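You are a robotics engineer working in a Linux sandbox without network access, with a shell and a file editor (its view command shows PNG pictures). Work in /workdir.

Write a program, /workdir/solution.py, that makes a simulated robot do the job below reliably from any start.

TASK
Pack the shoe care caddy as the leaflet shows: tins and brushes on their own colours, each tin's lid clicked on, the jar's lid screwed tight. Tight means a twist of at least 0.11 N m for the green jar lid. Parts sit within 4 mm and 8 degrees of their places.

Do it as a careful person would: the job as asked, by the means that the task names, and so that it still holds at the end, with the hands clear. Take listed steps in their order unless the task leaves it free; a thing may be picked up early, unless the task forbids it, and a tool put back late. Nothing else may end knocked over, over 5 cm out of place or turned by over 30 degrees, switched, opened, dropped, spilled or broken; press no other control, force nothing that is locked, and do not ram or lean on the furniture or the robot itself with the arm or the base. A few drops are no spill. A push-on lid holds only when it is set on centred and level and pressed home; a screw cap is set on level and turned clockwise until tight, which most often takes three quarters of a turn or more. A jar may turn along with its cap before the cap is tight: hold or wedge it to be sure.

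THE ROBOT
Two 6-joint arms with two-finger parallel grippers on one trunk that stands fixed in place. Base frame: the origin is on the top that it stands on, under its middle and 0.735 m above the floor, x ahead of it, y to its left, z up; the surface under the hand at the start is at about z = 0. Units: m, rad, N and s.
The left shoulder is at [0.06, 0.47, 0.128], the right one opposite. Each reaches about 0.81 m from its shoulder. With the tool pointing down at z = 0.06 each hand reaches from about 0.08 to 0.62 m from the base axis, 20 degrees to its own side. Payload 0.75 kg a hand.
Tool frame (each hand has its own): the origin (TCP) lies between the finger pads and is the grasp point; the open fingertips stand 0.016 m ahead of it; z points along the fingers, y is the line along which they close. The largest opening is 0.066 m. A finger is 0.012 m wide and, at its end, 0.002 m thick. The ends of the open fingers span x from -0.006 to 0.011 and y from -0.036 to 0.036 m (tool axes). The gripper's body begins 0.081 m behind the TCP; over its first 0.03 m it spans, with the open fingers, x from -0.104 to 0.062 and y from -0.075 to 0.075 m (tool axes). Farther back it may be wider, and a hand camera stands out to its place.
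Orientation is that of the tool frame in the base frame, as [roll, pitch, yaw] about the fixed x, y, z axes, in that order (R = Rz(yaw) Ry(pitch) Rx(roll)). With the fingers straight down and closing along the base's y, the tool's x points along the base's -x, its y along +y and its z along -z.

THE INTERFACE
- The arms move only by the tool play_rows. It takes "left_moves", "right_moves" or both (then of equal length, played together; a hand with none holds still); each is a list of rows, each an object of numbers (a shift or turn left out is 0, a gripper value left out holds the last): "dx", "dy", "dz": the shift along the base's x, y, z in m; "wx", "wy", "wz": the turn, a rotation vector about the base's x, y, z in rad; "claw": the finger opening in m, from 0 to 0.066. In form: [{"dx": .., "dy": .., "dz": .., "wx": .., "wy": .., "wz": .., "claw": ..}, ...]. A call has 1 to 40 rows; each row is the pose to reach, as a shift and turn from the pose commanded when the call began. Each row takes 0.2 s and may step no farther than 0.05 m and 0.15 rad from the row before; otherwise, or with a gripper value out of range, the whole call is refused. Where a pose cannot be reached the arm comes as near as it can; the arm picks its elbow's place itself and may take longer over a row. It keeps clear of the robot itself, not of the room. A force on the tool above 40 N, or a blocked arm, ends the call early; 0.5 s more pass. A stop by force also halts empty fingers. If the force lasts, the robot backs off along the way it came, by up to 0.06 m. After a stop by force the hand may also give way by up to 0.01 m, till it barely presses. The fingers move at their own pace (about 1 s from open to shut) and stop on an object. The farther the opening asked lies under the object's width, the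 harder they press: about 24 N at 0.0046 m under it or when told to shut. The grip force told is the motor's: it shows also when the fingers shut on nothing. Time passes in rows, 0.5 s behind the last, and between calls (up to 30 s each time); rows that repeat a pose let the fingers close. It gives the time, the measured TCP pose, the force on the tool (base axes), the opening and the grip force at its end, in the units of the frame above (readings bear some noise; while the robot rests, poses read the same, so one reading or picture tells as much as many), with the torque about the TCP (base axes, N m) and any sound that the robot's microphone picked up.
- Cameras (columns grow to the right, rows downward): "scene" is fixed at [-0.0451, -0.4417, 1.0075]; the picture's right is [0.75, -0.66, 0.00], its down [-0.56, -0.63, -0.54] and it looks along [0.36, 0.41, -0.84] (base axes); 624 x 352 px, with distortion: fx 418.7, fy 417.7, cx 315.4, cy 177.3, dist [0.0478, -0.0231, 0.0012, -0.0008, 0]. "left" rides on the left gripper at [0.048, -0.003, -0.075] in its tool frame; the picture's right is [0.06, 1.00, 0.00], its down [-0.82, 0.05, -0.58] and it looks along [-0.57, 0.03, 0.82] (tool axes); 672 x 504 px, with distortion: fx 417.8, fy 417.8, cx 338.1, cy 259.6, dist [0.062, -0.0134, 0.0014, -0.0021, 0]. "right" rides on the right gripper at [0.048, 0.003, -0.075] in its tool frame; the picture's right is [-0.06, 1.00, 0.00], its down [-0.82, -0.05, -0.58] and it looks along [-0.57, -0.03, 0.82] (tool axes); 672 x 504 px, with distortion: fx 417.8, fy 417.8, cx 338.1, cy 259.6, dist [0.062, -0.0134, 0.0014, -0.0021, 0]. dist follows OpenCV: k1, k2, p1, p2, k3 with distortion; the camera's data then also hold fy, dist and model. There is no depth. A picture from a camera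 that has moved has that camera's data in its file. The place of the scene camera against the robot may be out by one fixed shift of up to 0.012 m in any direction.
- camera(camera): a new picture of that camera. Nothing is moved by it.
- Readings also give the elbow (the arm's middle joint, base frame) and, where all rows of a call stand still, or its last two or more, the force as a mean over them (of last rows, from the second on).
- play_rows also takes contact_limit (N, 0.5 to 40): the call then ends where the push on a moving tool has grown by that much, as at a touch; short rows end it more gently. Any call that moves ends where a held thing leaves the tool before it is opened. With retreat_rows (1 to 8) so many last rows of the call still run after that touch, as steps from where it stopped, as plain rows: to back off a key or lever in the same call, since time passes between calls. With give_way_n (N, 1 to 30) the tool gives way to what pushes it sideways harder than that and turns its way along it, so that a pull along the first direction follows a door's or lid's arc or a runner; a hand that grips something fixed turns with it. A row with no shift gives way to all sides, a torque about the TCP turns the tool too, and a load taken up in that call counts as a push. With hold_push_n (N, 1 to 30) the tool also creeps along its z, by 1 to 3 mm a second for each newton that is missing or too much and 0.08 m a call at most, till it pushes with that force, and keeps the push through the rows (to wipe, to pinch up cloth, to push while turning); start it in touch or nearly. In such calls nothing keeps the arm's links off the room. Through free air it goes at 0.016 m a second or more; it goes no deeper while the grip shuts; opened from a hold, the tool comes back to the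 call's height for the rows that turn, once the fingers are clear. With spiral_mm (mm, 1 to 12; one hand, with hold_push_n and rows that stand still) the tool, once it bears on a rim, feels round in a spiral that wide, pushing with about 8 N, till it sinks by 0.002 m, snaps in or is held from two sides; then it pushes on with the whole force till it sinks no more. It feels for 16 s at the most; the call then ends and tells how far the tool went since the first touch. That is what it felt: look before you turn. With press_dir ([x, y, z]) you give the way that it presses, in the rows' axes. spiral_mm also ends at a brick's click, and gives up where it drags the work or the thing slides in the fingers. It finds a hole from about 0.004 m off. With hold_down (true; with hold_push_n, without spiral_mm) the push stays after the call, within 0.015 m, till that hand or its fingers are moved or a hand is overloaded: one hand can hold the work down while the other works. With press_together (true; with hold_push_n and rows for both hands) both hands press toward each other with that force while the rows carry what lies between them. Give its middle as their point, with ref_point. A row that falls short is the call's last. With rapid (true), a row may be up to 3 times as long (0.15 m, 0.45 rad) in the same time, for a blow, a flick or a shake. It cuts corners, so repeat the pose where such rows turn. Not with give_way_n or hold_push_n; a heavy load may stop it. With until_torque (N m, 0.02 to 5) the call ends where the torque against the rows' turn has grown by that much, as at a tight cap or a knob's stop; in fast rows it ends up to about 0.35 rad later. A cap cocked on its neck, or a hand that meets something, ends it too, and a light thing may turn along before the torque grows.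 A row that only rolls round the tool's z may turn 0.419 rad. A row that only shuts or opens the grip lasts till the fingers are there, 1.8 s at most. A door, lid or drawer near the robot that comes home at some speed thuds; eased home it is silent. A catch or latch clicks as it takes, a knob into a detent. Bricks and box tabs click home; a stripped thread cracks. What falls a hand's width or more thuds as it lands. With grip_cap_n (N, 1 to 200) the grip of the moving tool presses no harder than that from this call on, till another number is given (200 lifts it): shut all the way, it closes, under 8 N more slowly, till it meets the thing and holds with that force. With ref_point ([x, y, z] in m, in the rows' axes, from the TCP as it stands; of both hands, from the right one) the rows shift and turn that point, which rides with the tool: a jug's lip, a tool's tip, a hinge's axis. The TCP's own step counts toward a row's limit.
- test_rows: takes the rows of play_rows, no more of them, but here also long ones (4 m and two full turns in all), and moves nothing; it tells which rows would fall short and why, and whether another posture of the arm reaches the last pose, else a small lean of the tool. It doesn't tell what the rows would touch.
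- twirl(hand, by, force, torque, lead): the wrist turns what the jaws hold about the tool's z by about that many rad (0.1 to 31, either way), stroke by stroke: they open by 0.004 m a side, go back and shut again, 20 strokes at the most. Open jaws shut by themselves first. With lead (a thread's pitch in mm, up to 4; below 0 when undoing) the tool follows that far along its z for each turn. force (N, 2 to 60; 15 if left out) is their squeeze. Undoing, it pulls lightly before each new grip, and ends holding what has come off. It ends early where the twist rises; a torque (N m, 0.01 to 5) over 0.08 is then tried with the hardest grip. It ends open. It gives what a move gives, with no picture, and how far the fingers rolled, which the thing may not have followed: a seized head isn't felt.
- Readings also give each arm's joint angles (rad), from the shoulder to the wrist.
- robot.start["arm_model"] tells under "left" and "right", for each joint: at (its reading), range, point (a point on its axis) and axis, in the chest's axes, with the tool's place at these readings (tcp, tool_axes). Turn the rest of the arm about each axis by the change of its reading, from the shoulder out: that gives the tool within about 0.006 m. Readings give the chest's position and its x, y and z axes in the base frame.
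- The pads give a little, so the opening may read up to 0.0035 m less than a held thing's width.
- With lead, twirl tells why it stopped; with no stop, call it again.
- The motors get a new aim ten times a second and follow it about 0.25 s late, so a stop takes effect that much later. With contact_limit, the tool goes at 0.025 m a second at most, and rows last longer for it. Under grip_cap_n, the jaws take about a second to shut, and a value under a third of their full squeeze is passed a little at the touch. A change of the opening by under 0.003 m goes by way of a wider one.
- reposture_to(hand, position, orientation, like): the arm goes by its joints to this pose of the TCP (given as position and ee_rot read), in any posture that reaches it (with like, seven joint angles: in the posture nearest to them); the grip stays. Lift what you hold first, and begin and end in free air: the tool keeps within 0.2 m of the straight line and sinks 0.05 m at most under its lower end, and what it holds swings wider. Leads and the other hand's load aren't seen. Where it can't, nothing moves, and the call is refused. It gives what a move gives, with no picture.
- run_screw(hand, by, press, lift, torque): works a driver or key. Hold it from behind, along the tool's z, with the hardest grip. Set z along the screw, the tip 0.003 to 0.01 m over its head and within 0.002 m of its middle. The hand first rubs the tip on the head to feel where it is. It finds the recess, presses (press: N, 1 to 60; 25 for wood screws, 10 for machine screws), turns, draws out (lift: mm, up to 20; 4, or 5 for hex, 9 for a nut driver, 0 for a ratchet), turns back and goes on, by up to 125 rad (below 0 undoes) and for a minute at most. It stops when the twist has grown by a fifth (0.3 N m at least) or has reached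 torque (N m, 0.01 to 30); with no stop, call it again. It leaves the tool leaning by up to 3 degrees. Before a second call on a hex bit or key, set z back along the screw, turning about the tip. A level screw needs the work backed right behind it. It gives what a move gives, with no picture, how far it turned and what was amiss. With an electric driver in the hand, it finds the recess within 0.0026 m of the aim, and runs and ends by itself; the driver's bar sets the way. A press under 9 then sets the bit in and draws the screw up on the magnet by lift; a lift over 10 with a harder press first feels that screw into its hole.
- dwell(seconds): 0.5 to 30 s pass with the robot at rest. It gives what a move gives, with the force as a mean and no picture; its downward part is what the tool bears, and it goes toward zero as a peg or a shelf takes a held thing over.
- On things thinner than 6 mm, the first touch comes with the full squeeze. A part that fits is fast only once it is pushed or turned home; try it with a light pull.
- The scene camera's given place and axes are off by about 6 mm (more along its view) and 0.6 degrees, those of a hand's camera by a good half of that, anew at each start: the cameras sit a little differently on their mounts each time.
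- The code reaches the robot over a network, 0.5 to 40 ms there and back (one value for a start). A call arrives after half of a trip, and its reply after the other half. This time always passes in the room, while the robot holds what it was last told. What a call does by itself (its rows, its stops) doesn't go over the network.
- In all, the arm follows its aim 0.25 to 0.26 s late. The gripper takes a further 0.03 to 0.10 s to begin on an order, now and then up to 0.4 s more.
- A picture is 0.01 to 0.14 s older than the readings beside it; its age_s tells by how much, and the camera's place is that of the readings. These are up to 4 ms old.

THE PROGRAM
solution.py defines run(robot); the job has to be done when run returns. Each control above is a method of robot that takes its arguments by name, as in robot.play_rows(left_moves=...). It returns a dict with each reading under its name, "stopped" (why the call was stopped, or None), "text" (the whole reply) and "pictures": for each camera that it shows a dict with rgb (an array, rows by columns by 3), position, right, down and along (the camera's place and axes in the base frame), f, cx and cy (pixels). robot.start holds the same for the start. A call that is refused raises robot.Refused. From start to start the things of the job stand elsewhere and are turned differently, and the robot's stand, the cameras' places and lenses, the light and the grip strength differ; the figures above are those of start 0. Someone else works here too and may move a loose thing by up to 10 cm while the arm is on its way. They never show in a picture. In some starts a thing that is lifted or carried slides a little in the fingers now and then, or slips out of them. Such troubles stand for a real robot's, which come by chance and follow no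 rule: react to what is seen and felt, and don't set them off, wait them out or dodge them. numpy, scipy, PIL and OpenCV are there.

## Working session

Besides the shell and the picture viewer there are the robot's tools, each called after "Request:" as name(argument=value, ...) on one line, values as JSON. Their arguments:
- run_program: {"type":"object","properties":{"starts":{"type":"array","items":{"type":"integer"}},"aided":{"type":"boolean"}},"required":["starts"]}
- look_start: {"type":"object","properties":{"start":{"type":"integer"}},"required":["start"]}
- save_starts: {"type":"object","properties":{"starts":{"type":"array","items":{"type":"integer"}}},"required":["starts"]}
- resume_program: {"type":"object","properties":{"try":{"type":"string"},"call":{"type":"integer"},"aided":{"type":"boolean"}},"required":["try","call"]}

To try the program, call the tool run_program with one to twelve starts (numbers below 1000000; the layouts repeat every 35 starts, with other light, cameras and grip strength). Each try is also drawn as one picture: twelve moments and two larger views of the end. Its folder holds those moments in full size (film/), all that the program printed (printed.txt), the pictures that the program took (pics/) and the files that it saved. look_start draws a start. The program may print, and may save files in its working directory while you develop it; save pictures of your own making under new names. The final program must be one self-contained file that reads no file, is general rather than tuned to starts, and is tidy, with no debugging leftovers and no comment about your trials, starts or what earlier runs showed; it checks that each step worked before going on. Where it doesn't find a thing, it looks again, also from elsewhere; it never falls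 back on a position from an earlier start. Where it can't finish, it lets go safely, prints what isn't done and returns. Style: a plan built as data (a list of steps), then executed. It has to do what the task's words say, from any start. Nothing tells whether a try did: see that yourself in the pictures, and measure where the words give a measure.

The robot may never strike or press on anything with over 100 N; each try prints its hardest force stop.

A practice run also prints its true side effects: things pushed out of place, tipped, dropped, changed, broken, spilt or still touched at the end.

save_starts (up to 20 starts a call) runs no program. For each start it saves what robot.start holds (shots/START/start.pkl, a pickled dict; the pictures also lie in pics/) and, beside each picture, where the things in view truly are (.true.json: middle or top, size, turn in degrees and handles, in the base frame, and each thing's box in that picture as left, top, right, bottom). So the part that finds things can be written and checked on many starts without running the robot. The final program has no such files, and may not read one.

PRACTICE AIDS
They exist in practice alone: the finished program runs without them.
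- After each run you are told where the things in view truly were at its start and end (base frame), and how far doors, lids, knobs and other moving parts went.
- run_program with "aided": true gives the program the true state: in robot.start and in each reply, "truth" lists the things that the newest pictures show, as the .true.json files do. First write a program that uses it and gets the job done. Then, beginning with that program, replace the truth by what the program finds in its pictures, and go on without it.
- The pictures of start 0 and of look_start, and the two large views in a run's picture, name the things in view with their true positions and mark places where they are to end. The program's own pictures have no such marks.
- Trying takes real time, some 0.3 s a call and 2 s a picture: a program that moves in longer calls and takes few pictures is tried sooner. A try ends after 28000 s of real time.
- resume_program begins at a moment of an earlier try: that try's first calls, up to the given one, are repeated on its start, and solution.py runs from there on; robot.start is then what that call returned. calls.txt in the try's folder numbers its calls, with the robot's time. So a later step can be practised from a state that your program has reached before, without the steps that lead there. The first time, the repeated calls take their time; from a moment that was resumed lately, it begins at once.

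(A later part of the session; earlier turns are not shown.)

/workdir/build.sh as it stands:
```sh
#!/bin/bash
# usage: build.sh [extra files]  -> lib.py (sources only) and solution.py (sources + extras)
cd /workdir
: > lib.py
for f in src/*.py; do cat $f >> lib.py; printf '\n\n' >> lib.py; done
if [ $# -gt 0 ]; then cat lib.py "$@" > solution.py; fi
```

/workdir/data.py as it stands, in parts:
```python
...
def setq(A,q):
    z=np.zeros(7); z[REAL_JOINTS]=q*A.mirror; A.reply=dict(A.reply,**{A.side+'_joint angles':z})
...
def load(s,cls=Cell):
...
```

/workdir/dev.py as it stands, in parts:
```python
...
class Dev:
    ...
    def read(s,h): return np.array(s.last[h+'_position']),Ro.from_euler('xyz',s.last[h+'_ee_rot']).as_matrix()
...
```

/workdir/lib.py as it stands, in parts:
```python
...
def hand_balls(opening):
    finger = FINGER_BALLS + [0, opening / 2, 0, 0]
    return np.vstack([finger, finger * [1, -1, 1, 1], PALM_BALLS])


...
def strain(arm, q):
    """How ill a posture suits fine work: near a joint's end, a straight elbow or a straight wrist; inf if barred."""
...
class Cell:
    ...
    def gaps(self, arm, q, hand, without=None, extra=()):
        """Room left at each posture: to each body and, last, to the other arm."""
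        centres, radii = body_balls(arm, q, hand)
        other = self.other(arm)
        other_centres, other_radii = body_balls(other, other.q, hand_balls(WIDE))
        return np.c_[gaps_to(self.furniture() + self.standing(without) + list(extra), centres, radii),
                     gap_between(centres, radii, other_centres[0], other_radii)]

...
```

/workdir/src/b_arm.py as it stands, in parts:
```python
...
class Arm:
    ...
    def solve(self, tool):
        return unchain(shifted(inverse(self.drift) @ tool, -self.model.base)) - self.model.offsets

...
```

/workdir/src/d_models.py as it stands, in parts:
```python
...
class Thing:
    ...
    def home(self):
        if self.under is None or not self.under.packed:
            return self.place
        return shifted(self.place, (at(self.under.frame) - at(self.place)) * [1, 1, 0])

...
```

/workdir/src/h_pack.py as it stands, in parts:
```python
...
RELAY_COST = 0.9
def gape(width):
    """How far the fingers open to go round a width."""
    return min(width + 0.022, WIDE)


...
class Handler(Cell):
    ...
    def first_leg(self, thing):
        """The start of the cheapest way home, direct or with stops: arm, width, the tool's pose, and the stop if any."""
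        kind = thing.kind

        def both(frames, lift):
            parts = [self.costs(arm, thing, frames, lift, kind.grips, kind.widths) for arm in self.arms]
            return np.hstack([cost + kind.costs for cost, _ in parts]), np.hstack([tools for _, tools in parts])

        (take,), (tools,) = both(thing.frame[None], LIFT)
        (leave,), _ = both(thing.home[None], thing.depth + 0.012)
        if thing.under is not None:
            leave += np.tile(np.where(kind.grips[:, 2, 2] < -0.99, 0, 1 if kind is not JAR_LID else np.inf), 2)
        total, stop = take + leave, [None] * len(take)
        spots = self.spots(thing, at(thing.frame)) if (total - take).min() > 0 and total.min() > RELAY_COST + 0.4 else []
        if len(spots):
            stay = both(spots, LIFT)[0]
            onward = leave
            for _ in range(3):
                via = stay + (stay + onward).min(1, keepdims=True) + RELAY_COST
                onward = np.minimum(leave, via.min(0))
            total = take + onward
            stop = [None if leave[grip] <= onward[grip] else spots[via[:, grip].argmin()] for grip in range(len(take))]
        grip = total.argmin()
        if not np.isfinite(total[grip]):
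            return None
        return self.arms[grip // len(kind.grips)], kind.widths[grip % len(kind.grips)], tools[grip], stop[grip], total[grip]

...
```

```bash
cd /workdir && cat p1.py data.py exp4.py devlog.py devx.py tools.py; cat f8.py
```

```text
from data import *
import time
P=pickle.load(open('poses.pkl','rb'))
ORDER=['first dauber','second dauber','horn','eraser','stick','black brush','beige brush','red tin','blue tin','yellow tin','red lid','blue lid','yellow lid','jar','jar lid']
for s in map(int,sys.argv[1:]):
    C=load(s,Handler); by={t.name:t for t in C.things}; t0=time.time(); txt=''
    for A in C.arms: setq(A,A.rest)
    for n,F in P[s]:
        th=by[n] if by[n].frame is None else by['second dauber']; th.frame=F
    for n in ORDER:
        th=by[n]; legs=[]
        for k in range(4):
            th.frame=squared(th.kind,th.frame); p=C.first_leg(th)
            if p is None: legs.append('NONE'); break
            A,w,T,stop,c=p; G=th.home if stop is None else stop; grip=inverse(th.frame)@T
            (c2,),(T2,)=C.costs(A,th,G[None],.03,grip[None],np.array([w]))
            legs.append('%s%.1f(%.0f>%.0f)'%(A.side[0],c,np.arccos(-T[2,2].clip(-1,1))/DEG,np.arccos(-T2[0,2,2].clip(-1,1))/DEG)); th.frame=G
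            if stop is None: break
        th.frame=th.home; th.packed=True
        if len(legs)>1 or legs[0]=='NONE' or c>1.2: txt+=' | %s %s'%(n.replace(' dauber',''),' '.join(legs))
    print(s,'%.0fs'%(time.time()-t0),txt,flush=True)
import pickle,cv2,numpy as np,sys,json
import lib
from lib import *
np.set_printoptions(linewidth=200,suppress=True,precision=1)
STARTS=[0,1,2,3,5,6,8,9,12,21,27,29]
TN={'first dauber':'dauber brush','second dauber':'dauber brush','horn':'pocket horn','eraser':'suede eraser','stick':'proofing stick','black brush':'black travel brush','beige brush':'beige travel brush','jar':'shoe cream jar','jar lid':'green jar lid','block':'drying block'}
for c in('red','blue','yellow'): TN[c+' tin']=c+' wax tin'; TN[c+' lid']=c+' wax lid'
def setq(A,q):
    z=np.zeros(7); z[REAL_JOINTS]=q*A.mirror; A.reply=dict(A.reply,**{A.side+'_joint angles':z})
def pic(d,c):
    p=dict(d['pictures'][c]); p['rgb']=cv2.imdecode(np.frombuffer(p['png'],np.uint8),1)[...,::-1].copy(); return p
def load(s,cls=Cell):
    D=f'runs/011_start{s}/'; log=pickle.load(open(D+'log.pkl','rb')); sv=pickle.load(open(D+'survey.pkl','rb'))
    class R: start=dict(log[0],pictures={c:pic(log[0],c) for c in log[0]['pictures']})
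    C=cls(R()); by={A.side:A for A in C.arms}
    for A,e in zip(C.arms,sv['errors']): A.model.errors=e
    for v in sv['views']:
        A=by[v['side']]; exp=A.model.expect(v['q'])[0]; V=View(pic(log[v['i']],A.side),v['eye'] if v['share']>.75 else exp); V.side=A.side; V.miss=twist_between(exp,V.eye); V.share=v['share']; V.q,V.oq=v['q'],v['oq']
        T=V.eye@inverse(A.model.mount); V.block([carry(T,(c+Y*.033)*[1,k,1]) for c in FINGER for k in(1,-1)]); A.gain=v['gain']; V.read_colours(A.gain); C.views.append(V)
    for A in C.arms:
        px=[[],[],[]]; vs=[V for V in C.views if V.side==A.side]
        for V in vs:
            lab=np.zeros(V.cells.shape,int)
            for S in (TABLE,LEAFLET,CADDY):
                p,f=V.expect(S,np.eye(4)); lab[f]=p[f]
            for k in range(3): px[k].append(V.colours[(lab==k+1)&V.usable&(V.depth<.55)][::7])
        A.gain=np.exp(np.mean([np.log(np.array(c)/np.median(np.vstack(p),0)) for c,p in zip([(205,197,175),(130,139,138),(148,100,62)],px)],0))
        for V in vs: V.read_colours(A.gain)
    L,R=C.arms; off=(L.shoulder-L.model.base+R.shoulder-R.model.base)/2
    C.off=np.array([min((.358,.308),key=lambda x:abs(x-off[0])),min((.042,-.008),key=lambda x:abs(x-off[1])),0]); T={}
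    for d in log:
        for t in d.get('truth') or []: T[t['name'],tuple(t['centre'])]=dict(t,c=np.array(t['centre'])-C.off)
    C.truth=list(T.values()); C.bodies=C.furniture
    return C
SURVEY=[((0,0),.38,20,30),((0,0),.33,90,30),((0,-80),.3,-20,25),((0,-50),.3,50,50),((-120,-100),.3,130,25),((0,-200),.36,-70,25),((130,-50),.3,60,25),
 ((-110,-400),.37,0,10),((150,-400),.38,0,25),((-20,-420),.36,-110,30),((-200,-120),.34,40,5),((120,-330),.33,-60,20)]
def run(robot):
    robot=Logged(robot); robot.jpg=True; C=Cell(robot); L,R=C.arms; out=[]
    try:
        for A in (R,L): C.travel(A,A.rest)
        for A in (L,R):
            sg=-1 if A is L else 1
            for tgt,d,yaw,tilt in SURVEY:
                q=C.vantage(A,np.r_[tgt[0],tgt[1]*sg,30]*MM,d,sg*yaw,tilt)
                if q is None: say('none',tgt); continue
                C.travel(A,q); V=C.look(A); say(A.side,tgt,'blur %.1f share %.2f'%V.info[:2],V.info[2]*1e3,at(A.tool())*1e3)
                out.append(dict(i=len(robot.log)-1,side=A.side,q=A.q,eye=V.eye,share=V.info[1],gain=A.gain,oq=C.other(A).q))
            C.travel(A,A.rest)
    finally:
        robot.save(); pickle.dump(dict(views=out,errors=[A.model.errors for A in C.arms]),open('survey.pkl','wb'))
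import pickle,cv2,numpy as np
class Logged:
    """dev-only wrapper: records every call and reply"""
    def __init__(s,robot):
        s.r=robot; s.start=robot.start; s.Refused=robot.Refused; s.log=[]; s.last=robot.start; s.notes=[]
        s.rec('start',{},robot.start)
    def rec(s,name,kw,r):
        d={k:v for k,v in r.items() if k!='pictures'}
        d['pictures']={c:{**{k:v for k,v in p.items() if k!='rgb'},'png':cv2.imencode('.jpg',p['rgb'][...,::-1],[1,97,cv2.IMWRITE_JPEG_SAMPLING_FACTOR,cv2.IMWRITE_JPEG_SAMPLING_FACTOR_444])[1].tobytes() if s.jpg else cv2.imencode('.png',p['rgb'][...,::-1])[1].tobytes()} for c,p in r.get('pictures',{}).items()}
        d['call']=name; d['kw']=kw
        if 'left_position' in r: s.last=r
        else: d['readings']={k:v for k,v in s.last.items() if k not in('pictures','truth','arm_model')}
        s.log.append(d); return r
    jpg=False
    def __getattr__(s,name):
        return lambda **kw: s.rec(name,kw,getattr(s.r,name)(**kw))
    def save(s): pickle.dump(s.log,open('log.pkl','wb'))
import sys,pickle,time; sys.path.insert(0,'/workdir')
from devlog import Logged
np.set_printoptions(linewidth=200,suppress=True,precision=1)
LOG=open('notes.txt','w',buffering=1)
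def say(*a): print(*a,file=LOG)
def aimed(arm,target,dist,yaw,tilt,pix=(0,-0.12)):
    M=arm.model.mount; ray=axes_of(M)@unit(np.r_[pix,1]); off=np.arctan2(-ray[0],ray[2])
    R=tool_axes(yaw,tilt-off); return pose(np.array(target)-R@(at(M)+ray*dist),R)
def snap(V,items,name):
    im=V.rgb[...,::-1].copy()
    for S,F,col in items:
        for u in V.contour(S,F,[(s,f) for s,f,_ in items if s is not S])[1]: cv2.circle(im,tuple(np.rint(u*8).astype(int).tolist()),6,col,-1,cv2.LINE_AA,3)
    cv2.imwrite(name+'.jpg',im[::-1,::-1])
TN={'first dauber':'dauber brush','second dauber':'dauber brush','horn':'pocket horn','eraser':'suede eraser','stick':'proofing stick','black brush':'black travel brush','beige brush':'beige travel brush','jar':'shoe cream jar','jar lid':'green jar lid'}
for c in('red','blue','yellow'): TN[c+' tin']=c+' wax tin'; TN[c+' lid']=c+' wax lid'
def setup(robot):
    robot=Logged(robot); robot.jpg=True; C=Cell(robot); L,R=C.arms
    for A in (R,L): C.travel(A,A.rest)
    for A in (L,R):
        sg=-1 if A is L else 1
        for tgt,d,yaw,tilt in [((0,0,.03),.38,20,30),((0,0,.03),.33,90,30),((0,-.08,.03),.3,-20,25),((0,-.05,.03),.3,50,50),((0,-.1,.03),.27,140,25),((0,-.12,.03),.35,-70,25),((0,.0,.03),.22,10,45)]:
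            q=A.solve(aimed(A,np.array(tgt)*[1,sg,1],d,sg*yaw*DEG,tilt*DEG))
            if not strain(A,q)<np.inf or C.gaps(A,q,hand_balls(WIDE)).min()<.02: continue
            C.travel(A,q); C.look(A)
        C.travel(A,A.rest)
    off=(L.shoulder-L.model.base+R.shoulder-R.model.base)/2
    C.off=np.array([min((.358,.308),key=lambda x:abs(x-off[0])),min((.042,-.008),key=lambda x:abs(x-off[1])),0])
    T={}
    for d in robot.log:
        for t in d.get('truth') or []: T[t['name'],tuple(t['centre'])]=t
    T=list(T.values()); C.things=parts_list()
    for th in C.things:
        c=[t for t in T if t['name']==TN[th.name]]
        if not c: continue
        t=c[0]; T.remove(t); th.tilt=t['tilt']
        th.frame=pose(np.array(t['centre'])-C.off-th.shape.middle[2]*Z,about(Z,t['yaw']*DEG))
    b=Thing('block',Kind(BLOCK,2,[],[(25,X,45,0)]),(0,0,0),0); b.frame=pose((.094,-.285,.008)); C.things.append(b)
    C.by={t.name:t for t in C.things}
    return robot,C
def truth(robot,C,name):
    for d in robot.log[::-1]:
        if d.get('truth'):
            return [((np.array(t['centre'])-C.off)*1e3,t['yaw'],t['tilt']) for t in d['truth'] if t['name']==TN.get(name,name)]
N=[0]
def pic(C,A,items,tag):
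    N[0]+=1; snap(C.views[-1],[(CADDY,np.eye(4),(255,255,0))]+[(s,f,(0,255,0)) for s,f in items],f'p{N[0]:03d}_{tag}')
def refit(C,A,th,doubt=None):
    V=C.look(A); oth=[(t.shape,t.frame) for t in C.things if t is not th and t.frame is not None]+[(CADDY,pose(-.001*Z))]
    F,H,sh=fit_edges(V,th.shape,th.frame,spread([.002,.002,.001],[.01,.01,.03]) if doubt is None else doubt,oth,None,(10,7,5,3,2))
    say('  refit',th.name,'cad %.2f'%V.info[1],'sh %.2f'%sh,twist_between(th.frame,F)*1e3); th.frame=F; pic(C,A,[(th.shape,F)],'see'); return sh
def inhand(C,A,tag='hand'):
    V=C.look(A); th=A.held; T=A.tool(); Rr=np.kron(np.eye(2),axes_of(T)); D=Rr@spread([.002,.0007,.002],[.025,.08,.03])@Rr.T
    F,H,sh=fit_edges(V,th.shape,T@A.grip,D,[(CADDY,pose(-.001*Z))],carry(T,PAD[None])[0],(16,10,7,5,3,2))
    g=inverse(T)@F; say('  inhand cad %.2f'%V.info[1],'sh %.2f'%sh,'slip',twist_between(A.grip,g)*1e3,'vs home',twist_between(th.home,F)[:3]*1e3,'tilt',F[:2,2]*1e3,'op %.1f'%(A.opening*1e3)); A.grip=g; pic(C,A,[(th.shape,F)],tag); return F
def pick(C,A,th,gi,T):
    w=th.kind.widths[gi]; rel=inverse(th.frame)@T
    C.travel(A,A.solve(T@pose(-STANDOFF*Z)),gape(w)); refit(C,A,th)
    T=th.frame@rel; C.glide(A,T); e=twist_between(T,A.tool())*1e3
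    if size(e[:3])>1.5: C.glide(A,T)
    say('  at pick',e,twist_between(T,A.tool())*1e3); A.claw(0); say('  opening %.1f'%(A.opening*1e3),A.reply[A.side+'_grip_force'])
    A.held,A.grip=th,inverse(A.tool())@th.frame; A.grip[1,3]-=carry(A.grip,np.array([[0,0,(rel@np.r_[PAD,1])[2]]]))[0,1]; th.frame=None
def direct(C,th,goal,lift=.03,arms=None,mask=None):
    best=(np.inf,)
    for A in arms or C.arms:
        c1,t1=C.costs(A,th,th.frame[None],lift); c2,t2=C.costs(A,th,goal[None],max(th.rim-goal[2,3],0)+.015); c=(c1+c2)[0]
        if mask is not None: c=np.where(mask,c,np.inf)
        i=c.argmin()
        if c[i]<best[0]: best=(c[i],A,i,t1[0,i],t2[0,i])
    return best
def aimfor(A,goal,T2):
    """tool pose that puts the held thing on goal (nearest twin to planned T2)"""
    k=A.held.kind; F=T2@A.grip
    if k.turns==ROUND:
        ax=np.cross(F[:3,2],goal[:3,2]); return pose(at(goal),spin(ax)@axes_of(F))@inverse(A.grip)
    G=goal@k.twins; return G[size(twist_between(F,G)[:,3:]).argmin()]@inverse(A.grip)
def force(A): return np.array(A.reply[A.side+'_ft_force'])
import cv2, numpy as np, json, pickle, glob
def sheet(paths, out, cols=3, scale=1.0, labels=None):
    ims=[]
    for i,p in enumerate(paths):
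        im=cv2.imread(p) if isinstance(p,str) else p.copy()
        if scale!=1: im=cv2.resize(im,None,fx=scale,fy=scale,interpolation=cv2.INTER_CUBIC if scale>1 else cv2.INTER_AREA)
        lab=labels[i] if labels else (p if isinstance(p,str) else str(i))
        cv2.putText(im,str(lab)[-40:],(3,14),0,0.45,(0,0,255),1,cv2.LINE_AA)
        ims.append(im)
    h=max(i.shape[0] for i in ims); w=max(i.shape[1] for i in ims)
    rows=(len(ims)+cols-1)//cols
    S=np.zeros((rows*h,cols*w,3),np.uint8)
    for k,im in enumerate(ims):
        S[k//cols*h:k//cols*h+im.shape[0],k%cols*w:k%cols*w+im.shape[1]]=im
    cv2.imwrite(out,S)
def loadlog(p):
    L=pickle.load(open(p,'rb')); out=[]
    for i,d in enumerate(L):
        for c,q in d['pictures'].items():
            v=dict(q); v['cam']=c; v['i']=i; v['rd']=d.get('readings',d); v['truth']=d.get('truth'); v['cmd']=d.get('cmd')
            v['rgb']=cv2.imdecode(np.frombuffer(q['png'],np.uint8),1)[...,::-1].copy(); out.append(v)
    return out
def crop(img,x0,y0,x1,y1,k=3,grid=20):
    im=cv2.resize(np.ascontiguousarray(img[y0:y1,x0:x1]),None,fx=k,fy=k,interpolation=cv2.INTER_CUBIC)
    if grid:
        for x in range(-(-x0//grid)*grid,x1,grid):
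            X=int((x-x0+.5)*k); cv2.line(im,(X,0),(X,8),(255,0,255),1); cv2.putText(im,str(x),(X-10,20),0,0.35,(255,0,255),1)
        for y in range(-(-y0//grid)*grid,y1,grid):
            Y=int((y-y0+.5)*k); cv2.line(im,(0,Y),(8,Y),(255,0,255),1); cv2.putText(im,str(y),(10,Y+4),0,0.35,(255,0,255),1)
    return im
from data import *
from f1 import kinds
import time
P=pickle.load(open('poses.pkl','rb'))
for s in map(int,sys.argv[1:]):
    C=load(s); kinds(C); t0=time.time(); B=C.bodies(); txt=''; res=[]
    for V in C.views:
        for S,F in B: V.expect(S,F)
    for least,places in((1.05,3),(.9,4),(.7,6)):
        oth=[(CADDY,np.eye(4))]+[(t.shape,t.frame) for t in C.things if t.frame is not None]
        cand={k:sightings(C.views,k,oth,places) for k in {t.kind:0 for t in C.things if t.frame is None}}
        for g,k in sorted(((g,k) for k in cand for g in cand[k]),key=lambda e:-e[0].merit):
            th=next((t for t in C.things if t.kind is k and t.frame is None),None)
            if th is None or g.merit<least: continue
            o=sum(colour_odds(V,k.shape,g.frame) for V in facing(C.views,k.shape,g.frame))[0]
            if o.sum()<.6*g.odds*g.cells: continue
            th.frame=g.frame
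            for V in C.views: V.expect(k.shape,g.frame)
            t=min([t for t in C.truth if t['name']==TN[th.name]],key=lambda t:size(carry(g.frame,th.shape.middle[None])[0]-t['c'])); e=size(carry(g.frame,th.shape.middle[None])[0]-t['c'])*1e3; tl=np.arccos(g.frame[2,2].clip(-1,1))/DEG
            res.append(g.merit)
            if (e>2.5 or abs(tl-t['tilt'])>4 or g.merit<.85) and th.name!='horn': txt+='\n    %s e%.0f tilt %.0f/%d sh%.2f od%.1f m%.2f'%(th.name,e,tl,t['tilt'],g.share,g.odds,g.merit)
    print(s,'time %.0f'%(time.time()-t0),'missing',[t.name for t in C.things if t.frame is None],txt,flush=True)
```

View /workdir/start0/pics/000_scene.png

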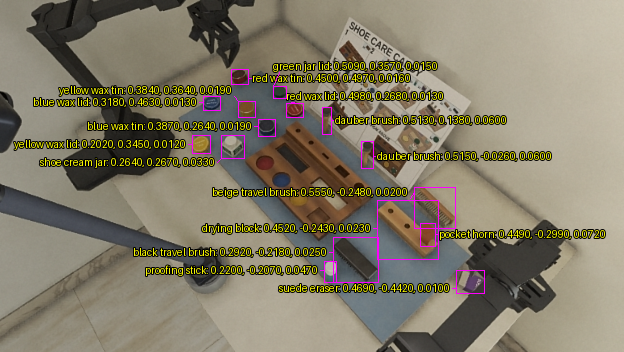

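View /workdir/v/lay.png

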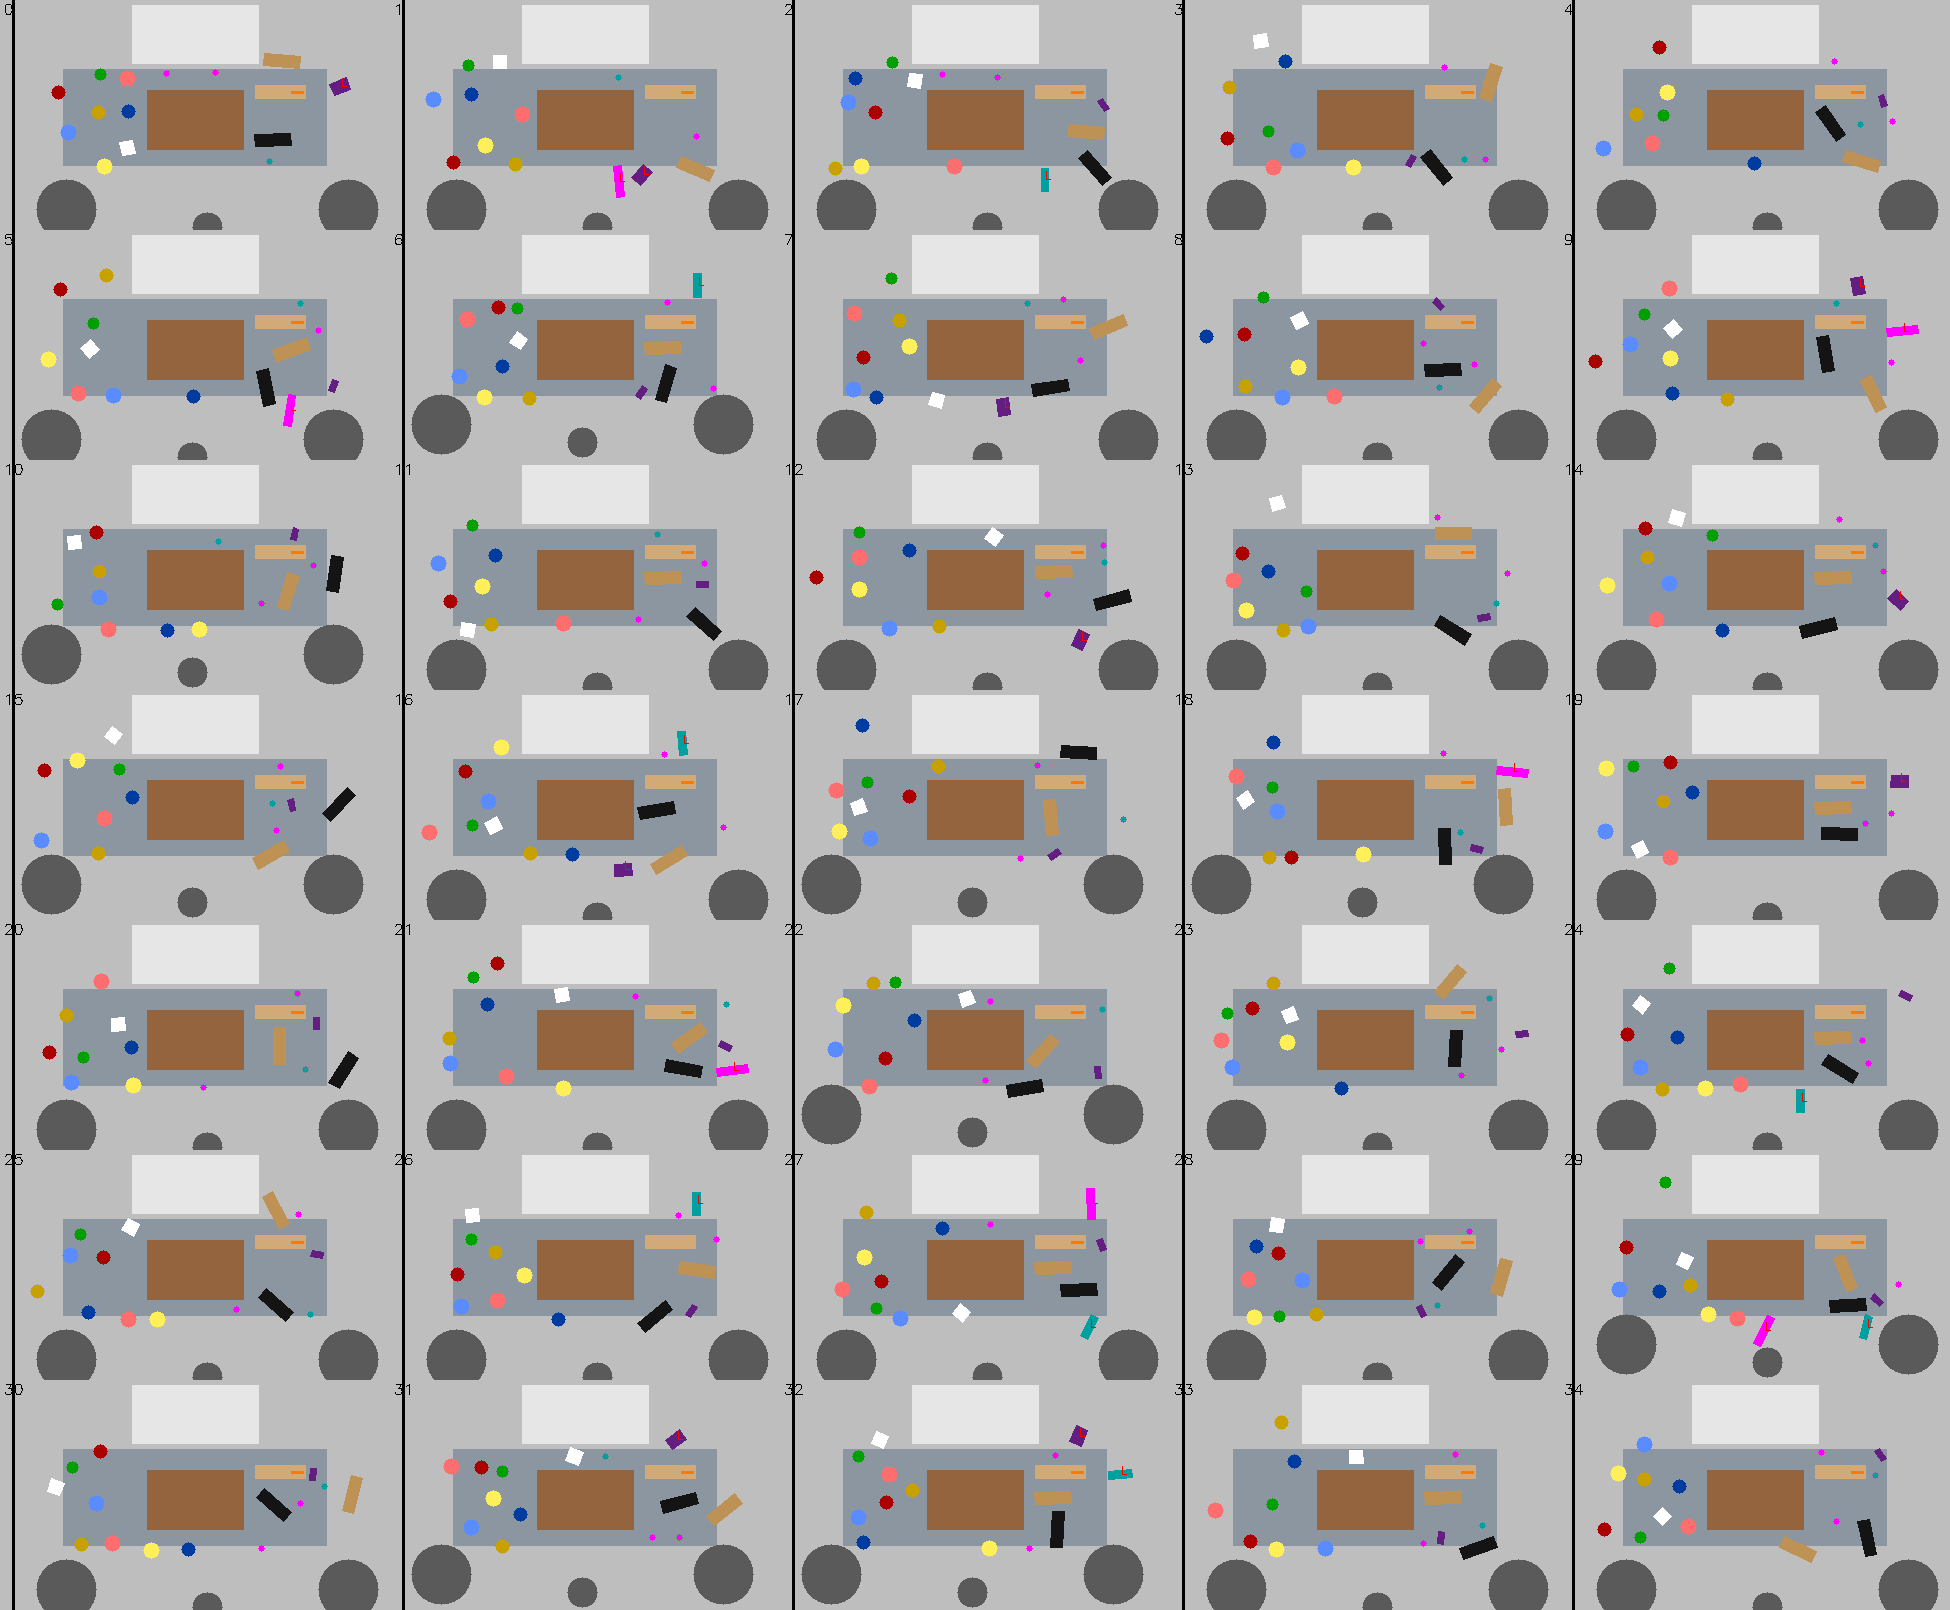

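```bash
cd /workdir && python3 - <<'E'
import re
p='src/h_pack.py'; s=open(p).read()
s=s.replace("if (total - take).min() > 0 and total.min() > RELAY_COST + 0.4 else []","if total.min() > RELAY_COST + 0.4 else []")
open(p,'w').write(s)
E
./build.sh; cat > p2.py <<'E'
from data import *
P=pickle.load(open('poses.pkl','rb'))
C=load(int(sys.argv[1]),Handler); by={t.name:t for t in C.things}
for A in C.arms: setq(A,A.rest)
for n in ['first dauber','second dauber','horn','eraser','stick']: by[n].frame=by[n].home; by[n].packed=True
names=['table','walls','leaflet','caddy','pole','ped','ped']+[t.name for t in C.things if t.frame is not None]+['other']
for n in ['black brush','beige brush']:
  th=by[n]; k=th.kind
  for A in C.arms:
    for g,w in zip(k.grips,k.widths):
        for tw in k.twins:
            T=th.home@tw@g; q=A.solve(T); st=strain(A,q)
            if T[2,2]>-.2 or not np.isfinite(st): continue
            gp=C.gaps(A,q,hand_balls(gape(w)),th)[0]
            print(n,A.side,'z',T[:3,2]*100,'x',T[:3,0]*100,'strain %.2f'%st,{names[i]:round(gp[i]*1e3,1) for i in np.nonzero(gp<.012)[0]})
E
OMP_NUM_THREADS=1 python3 p2.py 0
```

```text
black brush left z [ -0.  -96.6 -25.9] x [  0.   25.9 -96.6] strain 0.83 {'table': np.float64(7.1), 'caddy': np.float64(-18.0), 'first dauber': np.float64(-8.0)}
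black brush left z [ -0.  -86.6 -50. ] x [  0.   50.  -86.6] strain 0.61 {'caddy': np.float64(-5.1), 'first dauber': np.float64(-10.0)}
black brush left z [  0.   70.7 -70.7] x [ -0.  -70.7 -70.7] strain 0.73 {'caddy': np.float64(-1.2), 'second dauber': np.float64(-1.0), 'horn': np.float64(-24.0)}
black brush left z [ -0.  -70.7 -70.7] x [  0.   70.7 -70.7] strain 0.32 {'caddy': np.float64(-1.2), 'first dauber': np.float64(-16.7), 'second dauber': np.float64(9.7)}
black brush left z [  0.   50.  -86.6] x [ -0.  -86.6 -50. ] strain 0.02 {'caddy': np.float64(-0.8), 'second dauber': np.float64(-11.2), 'horn': np.float64(-23.0)}
black brush left z [ -0.  -50.  -86.6] x [  0.   86.6 -50. ] strain 0.09 {'caddy': np.float64(-0.8), 'first dauber': np.float64(-14.9), 'second dauber': np.float64(0.3)}
black brush left z [  0.   25.9 -96.6] x [ -0.  -96.6 -25.9] strain 0.01 {'caddy': np.float64(1.2), 'second dauber': np.float64(-13.3), 'horn': np.float64(1.8)}
black brush left z [ -0.  -25.9 -96.6] x [  0.   96.6 -25.9] strain 0.01 {'caddy': np.float64(1.2), 'first dauber': np.float64(-3.2), 'second dauber': np.float64(-11.5)}
black brush left z [   0.    0. -100.] x [  -0. -100.    0.] strain 0.00 {'caddy': np.float64(2.5), 'first dauber': np.float64(2.0), 'second dauber': np.float64(-13.0)}
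black brush left z [   0.    0. -100.] x [  0. 100.   0.] strain 0.00 {'caddy': np.float64(2.5), 'first dauber': np.float64(4.1), 'second dauber': np.float64(-13.0)}
black brush left z [ -0.  -25.9 -96.6] x [ -0.  -96.6  25.9] strain 0.01 {'caddy': np.float64(0.3), 'first dauber': np.float64(-5.3), 'second dauber': np.float64(-9.8)}
black brush left z [  0.   25.9 -96.6] x [ 0.  96.6 25.9] strain 0.01 {'caddy': np.float64(0.3), 'second dauber': np.float64(-13.4), 'horn': np.float64(-5.1)}
black brush left z [ -0.  -50.  -86.6] x [ -0.  -86.6  50. ] strain 0.10 {'caddy': np.float64(-0.8), 'first dauber': np.float64(-18.9), 'second dauber': np.float64(2.8)}
black brush left z [  0.   50.  -86.6] x [ 0.  86.6 50. ] strain 0.02 {'caddy': np.float64(-0.8), 'second dauber': np.float64(-9.7), 'horn': np.float64(-24.0)}
black brush left z [ -0.  -70.7 -70.7] x [ -0.  -70.7  70.7] strain 0.33 {'caddy': np.float64(-4.5), 'first dauber': np.float64(-20.3)}
black brush left z [  0.   70.7 -70.7] x [ 0.  70.7 70.7] strain 0.99 {'caddy': np.float64(-4.5), 'second dauber': np.float64(1.4), 'horn': np.float64(-24.0)}
black brush left z [ -0.  -86.6 -50. ] x [ -0.  -50.   86.6] strain 0.62 {'table': np.float64(-7.3), 'caddy': np.float64(-15.3), 'first dauber': np.float64(-9.1)}
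black brush left z [ -0.  -96.6 -25.9] x [ -0.  -25.9  96.6] strain 0.83 {'table': np.float64(-46.7), 'caddy': np.float64(-25.3), 'first dauber': np.float64(-7.7)}
black brush right z [  0.   96.6 -25.9] x [ -0.  -25.9 -96.6] strain 0.95 {'table': np.float64(7.1), 'caddy': np.float64(-23.9), 'horn': np.float64(-17.9), 'eraser': np.float64(-3.4), 'stick': np.float64(7.0)}
black brush right z [  0.   86.6 -50. ] x [ -0.  -50.  -86.6] strain 0.53 {'caddy': np.float64(-5.1), 'second dauber': np.float64(7.8), 'horn': np.float64(-24.0), 'eraser': np.float64(4.9)}
black brush right z [  0.   70.7 -70.7] x [ -0.  -70.7 -70.7] strain 0.12 {'caddy': np.float64(-1.2), 'second dauber': np.float64(-1.0), 'horn': np.float64(-24.0)}
black brush right z [  0.   50.  -86.6] x [ -0.  -86.6 -50. ] strain 0.24 {'caddy': np.float64(-0.8), 'second dauber': np.float64(-11.2), 'horn': np.float64(-23.0)}
black brush right z [  0.   50.  -86.6] x [ 0.  86.6 50. ] strain 0.12 {'caddy': np.float64(-0.8), 'second dauber': np.float64(-9.7), 'horn': np.float64(-24.0)}
black brush right z [  0.   70.7 -70.7] x [ 0.  70.7 70.7] strain 0.13 {'caddy': np.float64(-4.5), 'second dauber': np.float64(1.4), 'horn': np.float64(-24.0)}
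black brush right z [  0.   86.6 -50. ] x [ 0.  50.  86.6] strain 0.55 {'table': np.float64(-7.3), 'caddy': np.float64(-38.3), 'second dauber': np.float64(11.0), 'horn': np.float64(-24.0), 'eraser': np.float64(0.9)}
black brush right z [  0.   96.6 -25.9] x [ 0.  25.9 96.6] strain 0.97 {'table': np.float64(-46.7), 'caddy': np.float64(-38.1), 'horn': np.float64(-15.2), 'eraser': np.float64(-5.5), 'stick': np.float64(6.9)}
beige brush left z [ -0.  -96.6 -25.9] x [  0.   25.9 -96.6] strain 1.00 {'table': np.float64(7.1), 'caddy': np.float64(-23.9), 'first dauber': np.float64(8.7), 'horn': np.float64(-24.0), 'eraser': np.float64(-3.7)}
beige brush left z [ -0.  -86.6 -50. ] x [  0.   50.  -86.6] strain 0.63 {'caddy': np.float64(-5.1), 'first dauber': np.float64(8.2), 'second dauber': np.float64(10.0), 'horn': np.float64(-24.0), 'eraser': np.float64(-5.1)}
beige brush left z [ -0.  -70.7 -70.7] x [  0.   70.7 -70.7] strain 0.23 {'caddy': np.float64(-1.2), 'horn': np.float64(-24.0), 'eraser': np.float64(-4.0)}
beige brush left z [ -0.  -50.  -86.6] x [  0.   86.6 -50. ] strain 0.04 {'caddy': np.float64(-0.8), 'horn': np.float64(-8.9), 'eraser': np.float64(-4.0)}
beige brush left z [ -0.  -25.9 -96.6] x [  0.   96.6 -25.9] strain 0.01 {'caddy': np.float64(1.2), 'eraser': np.float64(-3.1)}
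beige brush left z [ -0.  -25.9 -96.6] x [ -0.  -96.6  25.9] strain 0.01 {'caddy': np.float64(0.3), 'horn': np.float64(7.8), 'eraser': np.float64(-4.0)}
beige brush left z [ -0.  -50.  -86.6] x [ -0.  -86.6  50. ] strain 0.05 {'caddy': np.float64(-0.8), 'horn': np.float64(-16.3), 'eraser': np.float64(-5.0)}
beige brush left z [ -0.  -70.7 -70.7] x [ -0.  -70.7  70.7] strain 0.25 {'caddy': np.float64(-4.5), 'horn': np.float64(-24.0), 'eraser': np.float64(-4.0)}
beige brush left z [ -0.  -86.6 -50. ] x [ -0.  -50.   86.6] strain 0.65 {'table': np.float64(-7.3), 'caddy': np.float64(-38.3), 'first dauber': np.float64(7.6), 'second dauber': np.float64(10.3), 'horn': np.float64(-24.0), 'eraser': np.float64(-7.4)}
beige brush left z [ -0.  -96.6 -25.9] x [ -0.  -25.9  96.6] strain 1.01 {'table': np.float64(-46.7), 'caddy': np.float64(-38.1), 'first dauber': np.float64(8.6), 'horn': np.float64(-24.0), 'eraser': np.float64(-3.1)}
beige brush right z [  0.   96.6 -25.9] x [ -0.  -25.9 -96.6] strain 0.95 {'table': np.float64(7.1), 'caddy': np.float64(-18.0), 'stick': np.float64(-13.8)}
beige brush right z [  0.   86.6 -50. ] x [ -0.  -50.  -86.6] strain 0.65 {'caddy': np.float64(-5.1), 'eraser': np.float64(11.3), 'stick': np.float64(-14.4)}
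beige brush right z [  0.   70.7 -70.7] x [ -0.  -70.7 -70.7] strain 0.29 {'caddy': np.float64(-1.2), 'eraser': np.float64(6.9), 'stick': np.float64(-14.5)}
beige brush right z [  0.   50.  -86.6] x [ -0.  -86.6 -50. ] strain 0.07 {'caddy': np.float64(-0.8), 'eraser': np.float64(2.1), 'stick': np.float64(-13.4)}
beige brush right z [  0.   25.9 -96.6] x [ -0.  -96.6 -25.9] strain 0.01 {'caddy': np.float64(1.2), 'eraser': np.float64(0.5), 'stick': np.float64(-2.4)}
beige brush right z [ -0.  -25.9 -96.6] x [  0.   96.6 -25.9] strain 0.29 {'caddy': np.float64(1.2), 'eraser': np.float64(-3.1)}
beige brush right z [   0.    0. -100.] x [  -0. -100.    0.] strain 0.00 {'caddy': np.float64(2.5), 'eraser': np.float64(1.0), 'stick': np.float64(11.5)}
beige brush right z [   0.    0. -100.] x [  0. 100.   0.] strain 0.00 {'caddy': np.float64(2.5), 'eraser': np.float64(1.0), 'stick': np.float64(9.3)}
beige brush right z [ -0.  -25.9 -96.6] x [ -0.  -96.6  25.9] strain 0.51 {'caddy': np.float64(0.3), 'horn': np.float64(7.8), 'eraser': np.float64(-4.0)}
beige brush right z [  0.   25.9 -96.6] x [ 0.  96.6 25.9] strain 0.01 {'caddy': np.float64(0.3), 'eraser': np.float64(1.7), 'stick': np.float64(-4.7)}
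beige brush right z [  0.   50.  -86.6] x [ 0.  86.6 50. ] strain 0.07 {'caddy': np.float64(-0.8), 'eraser': np.float64(3.0), 'stick': np.float64(-14.4)}
beige brush right z [  0.   70.7 -70.7] x [ 0.  70.7 70.7] strain 0.30 {'caddy': np.float64(-4.5), 'eraser': np.float64(9.4), 'stick': np.float64(-13.8)}
beige brush right z [  0.   86.6 -50. ] x [ 0.  50.  86.6] strain 0.66 {'table': np.float64(-7.3), 'caddy': np.float64(-15.3), 'stick': np.float64(-14.8)}
beige brush right z [  0.   96.6 -25.9] x [ 0.  25.9 96.6] strain 0.95 {'table': np.float64(-46.7), 'caddy': np.float64(-25.3), 'stick': np.float64(-13.5)}
```

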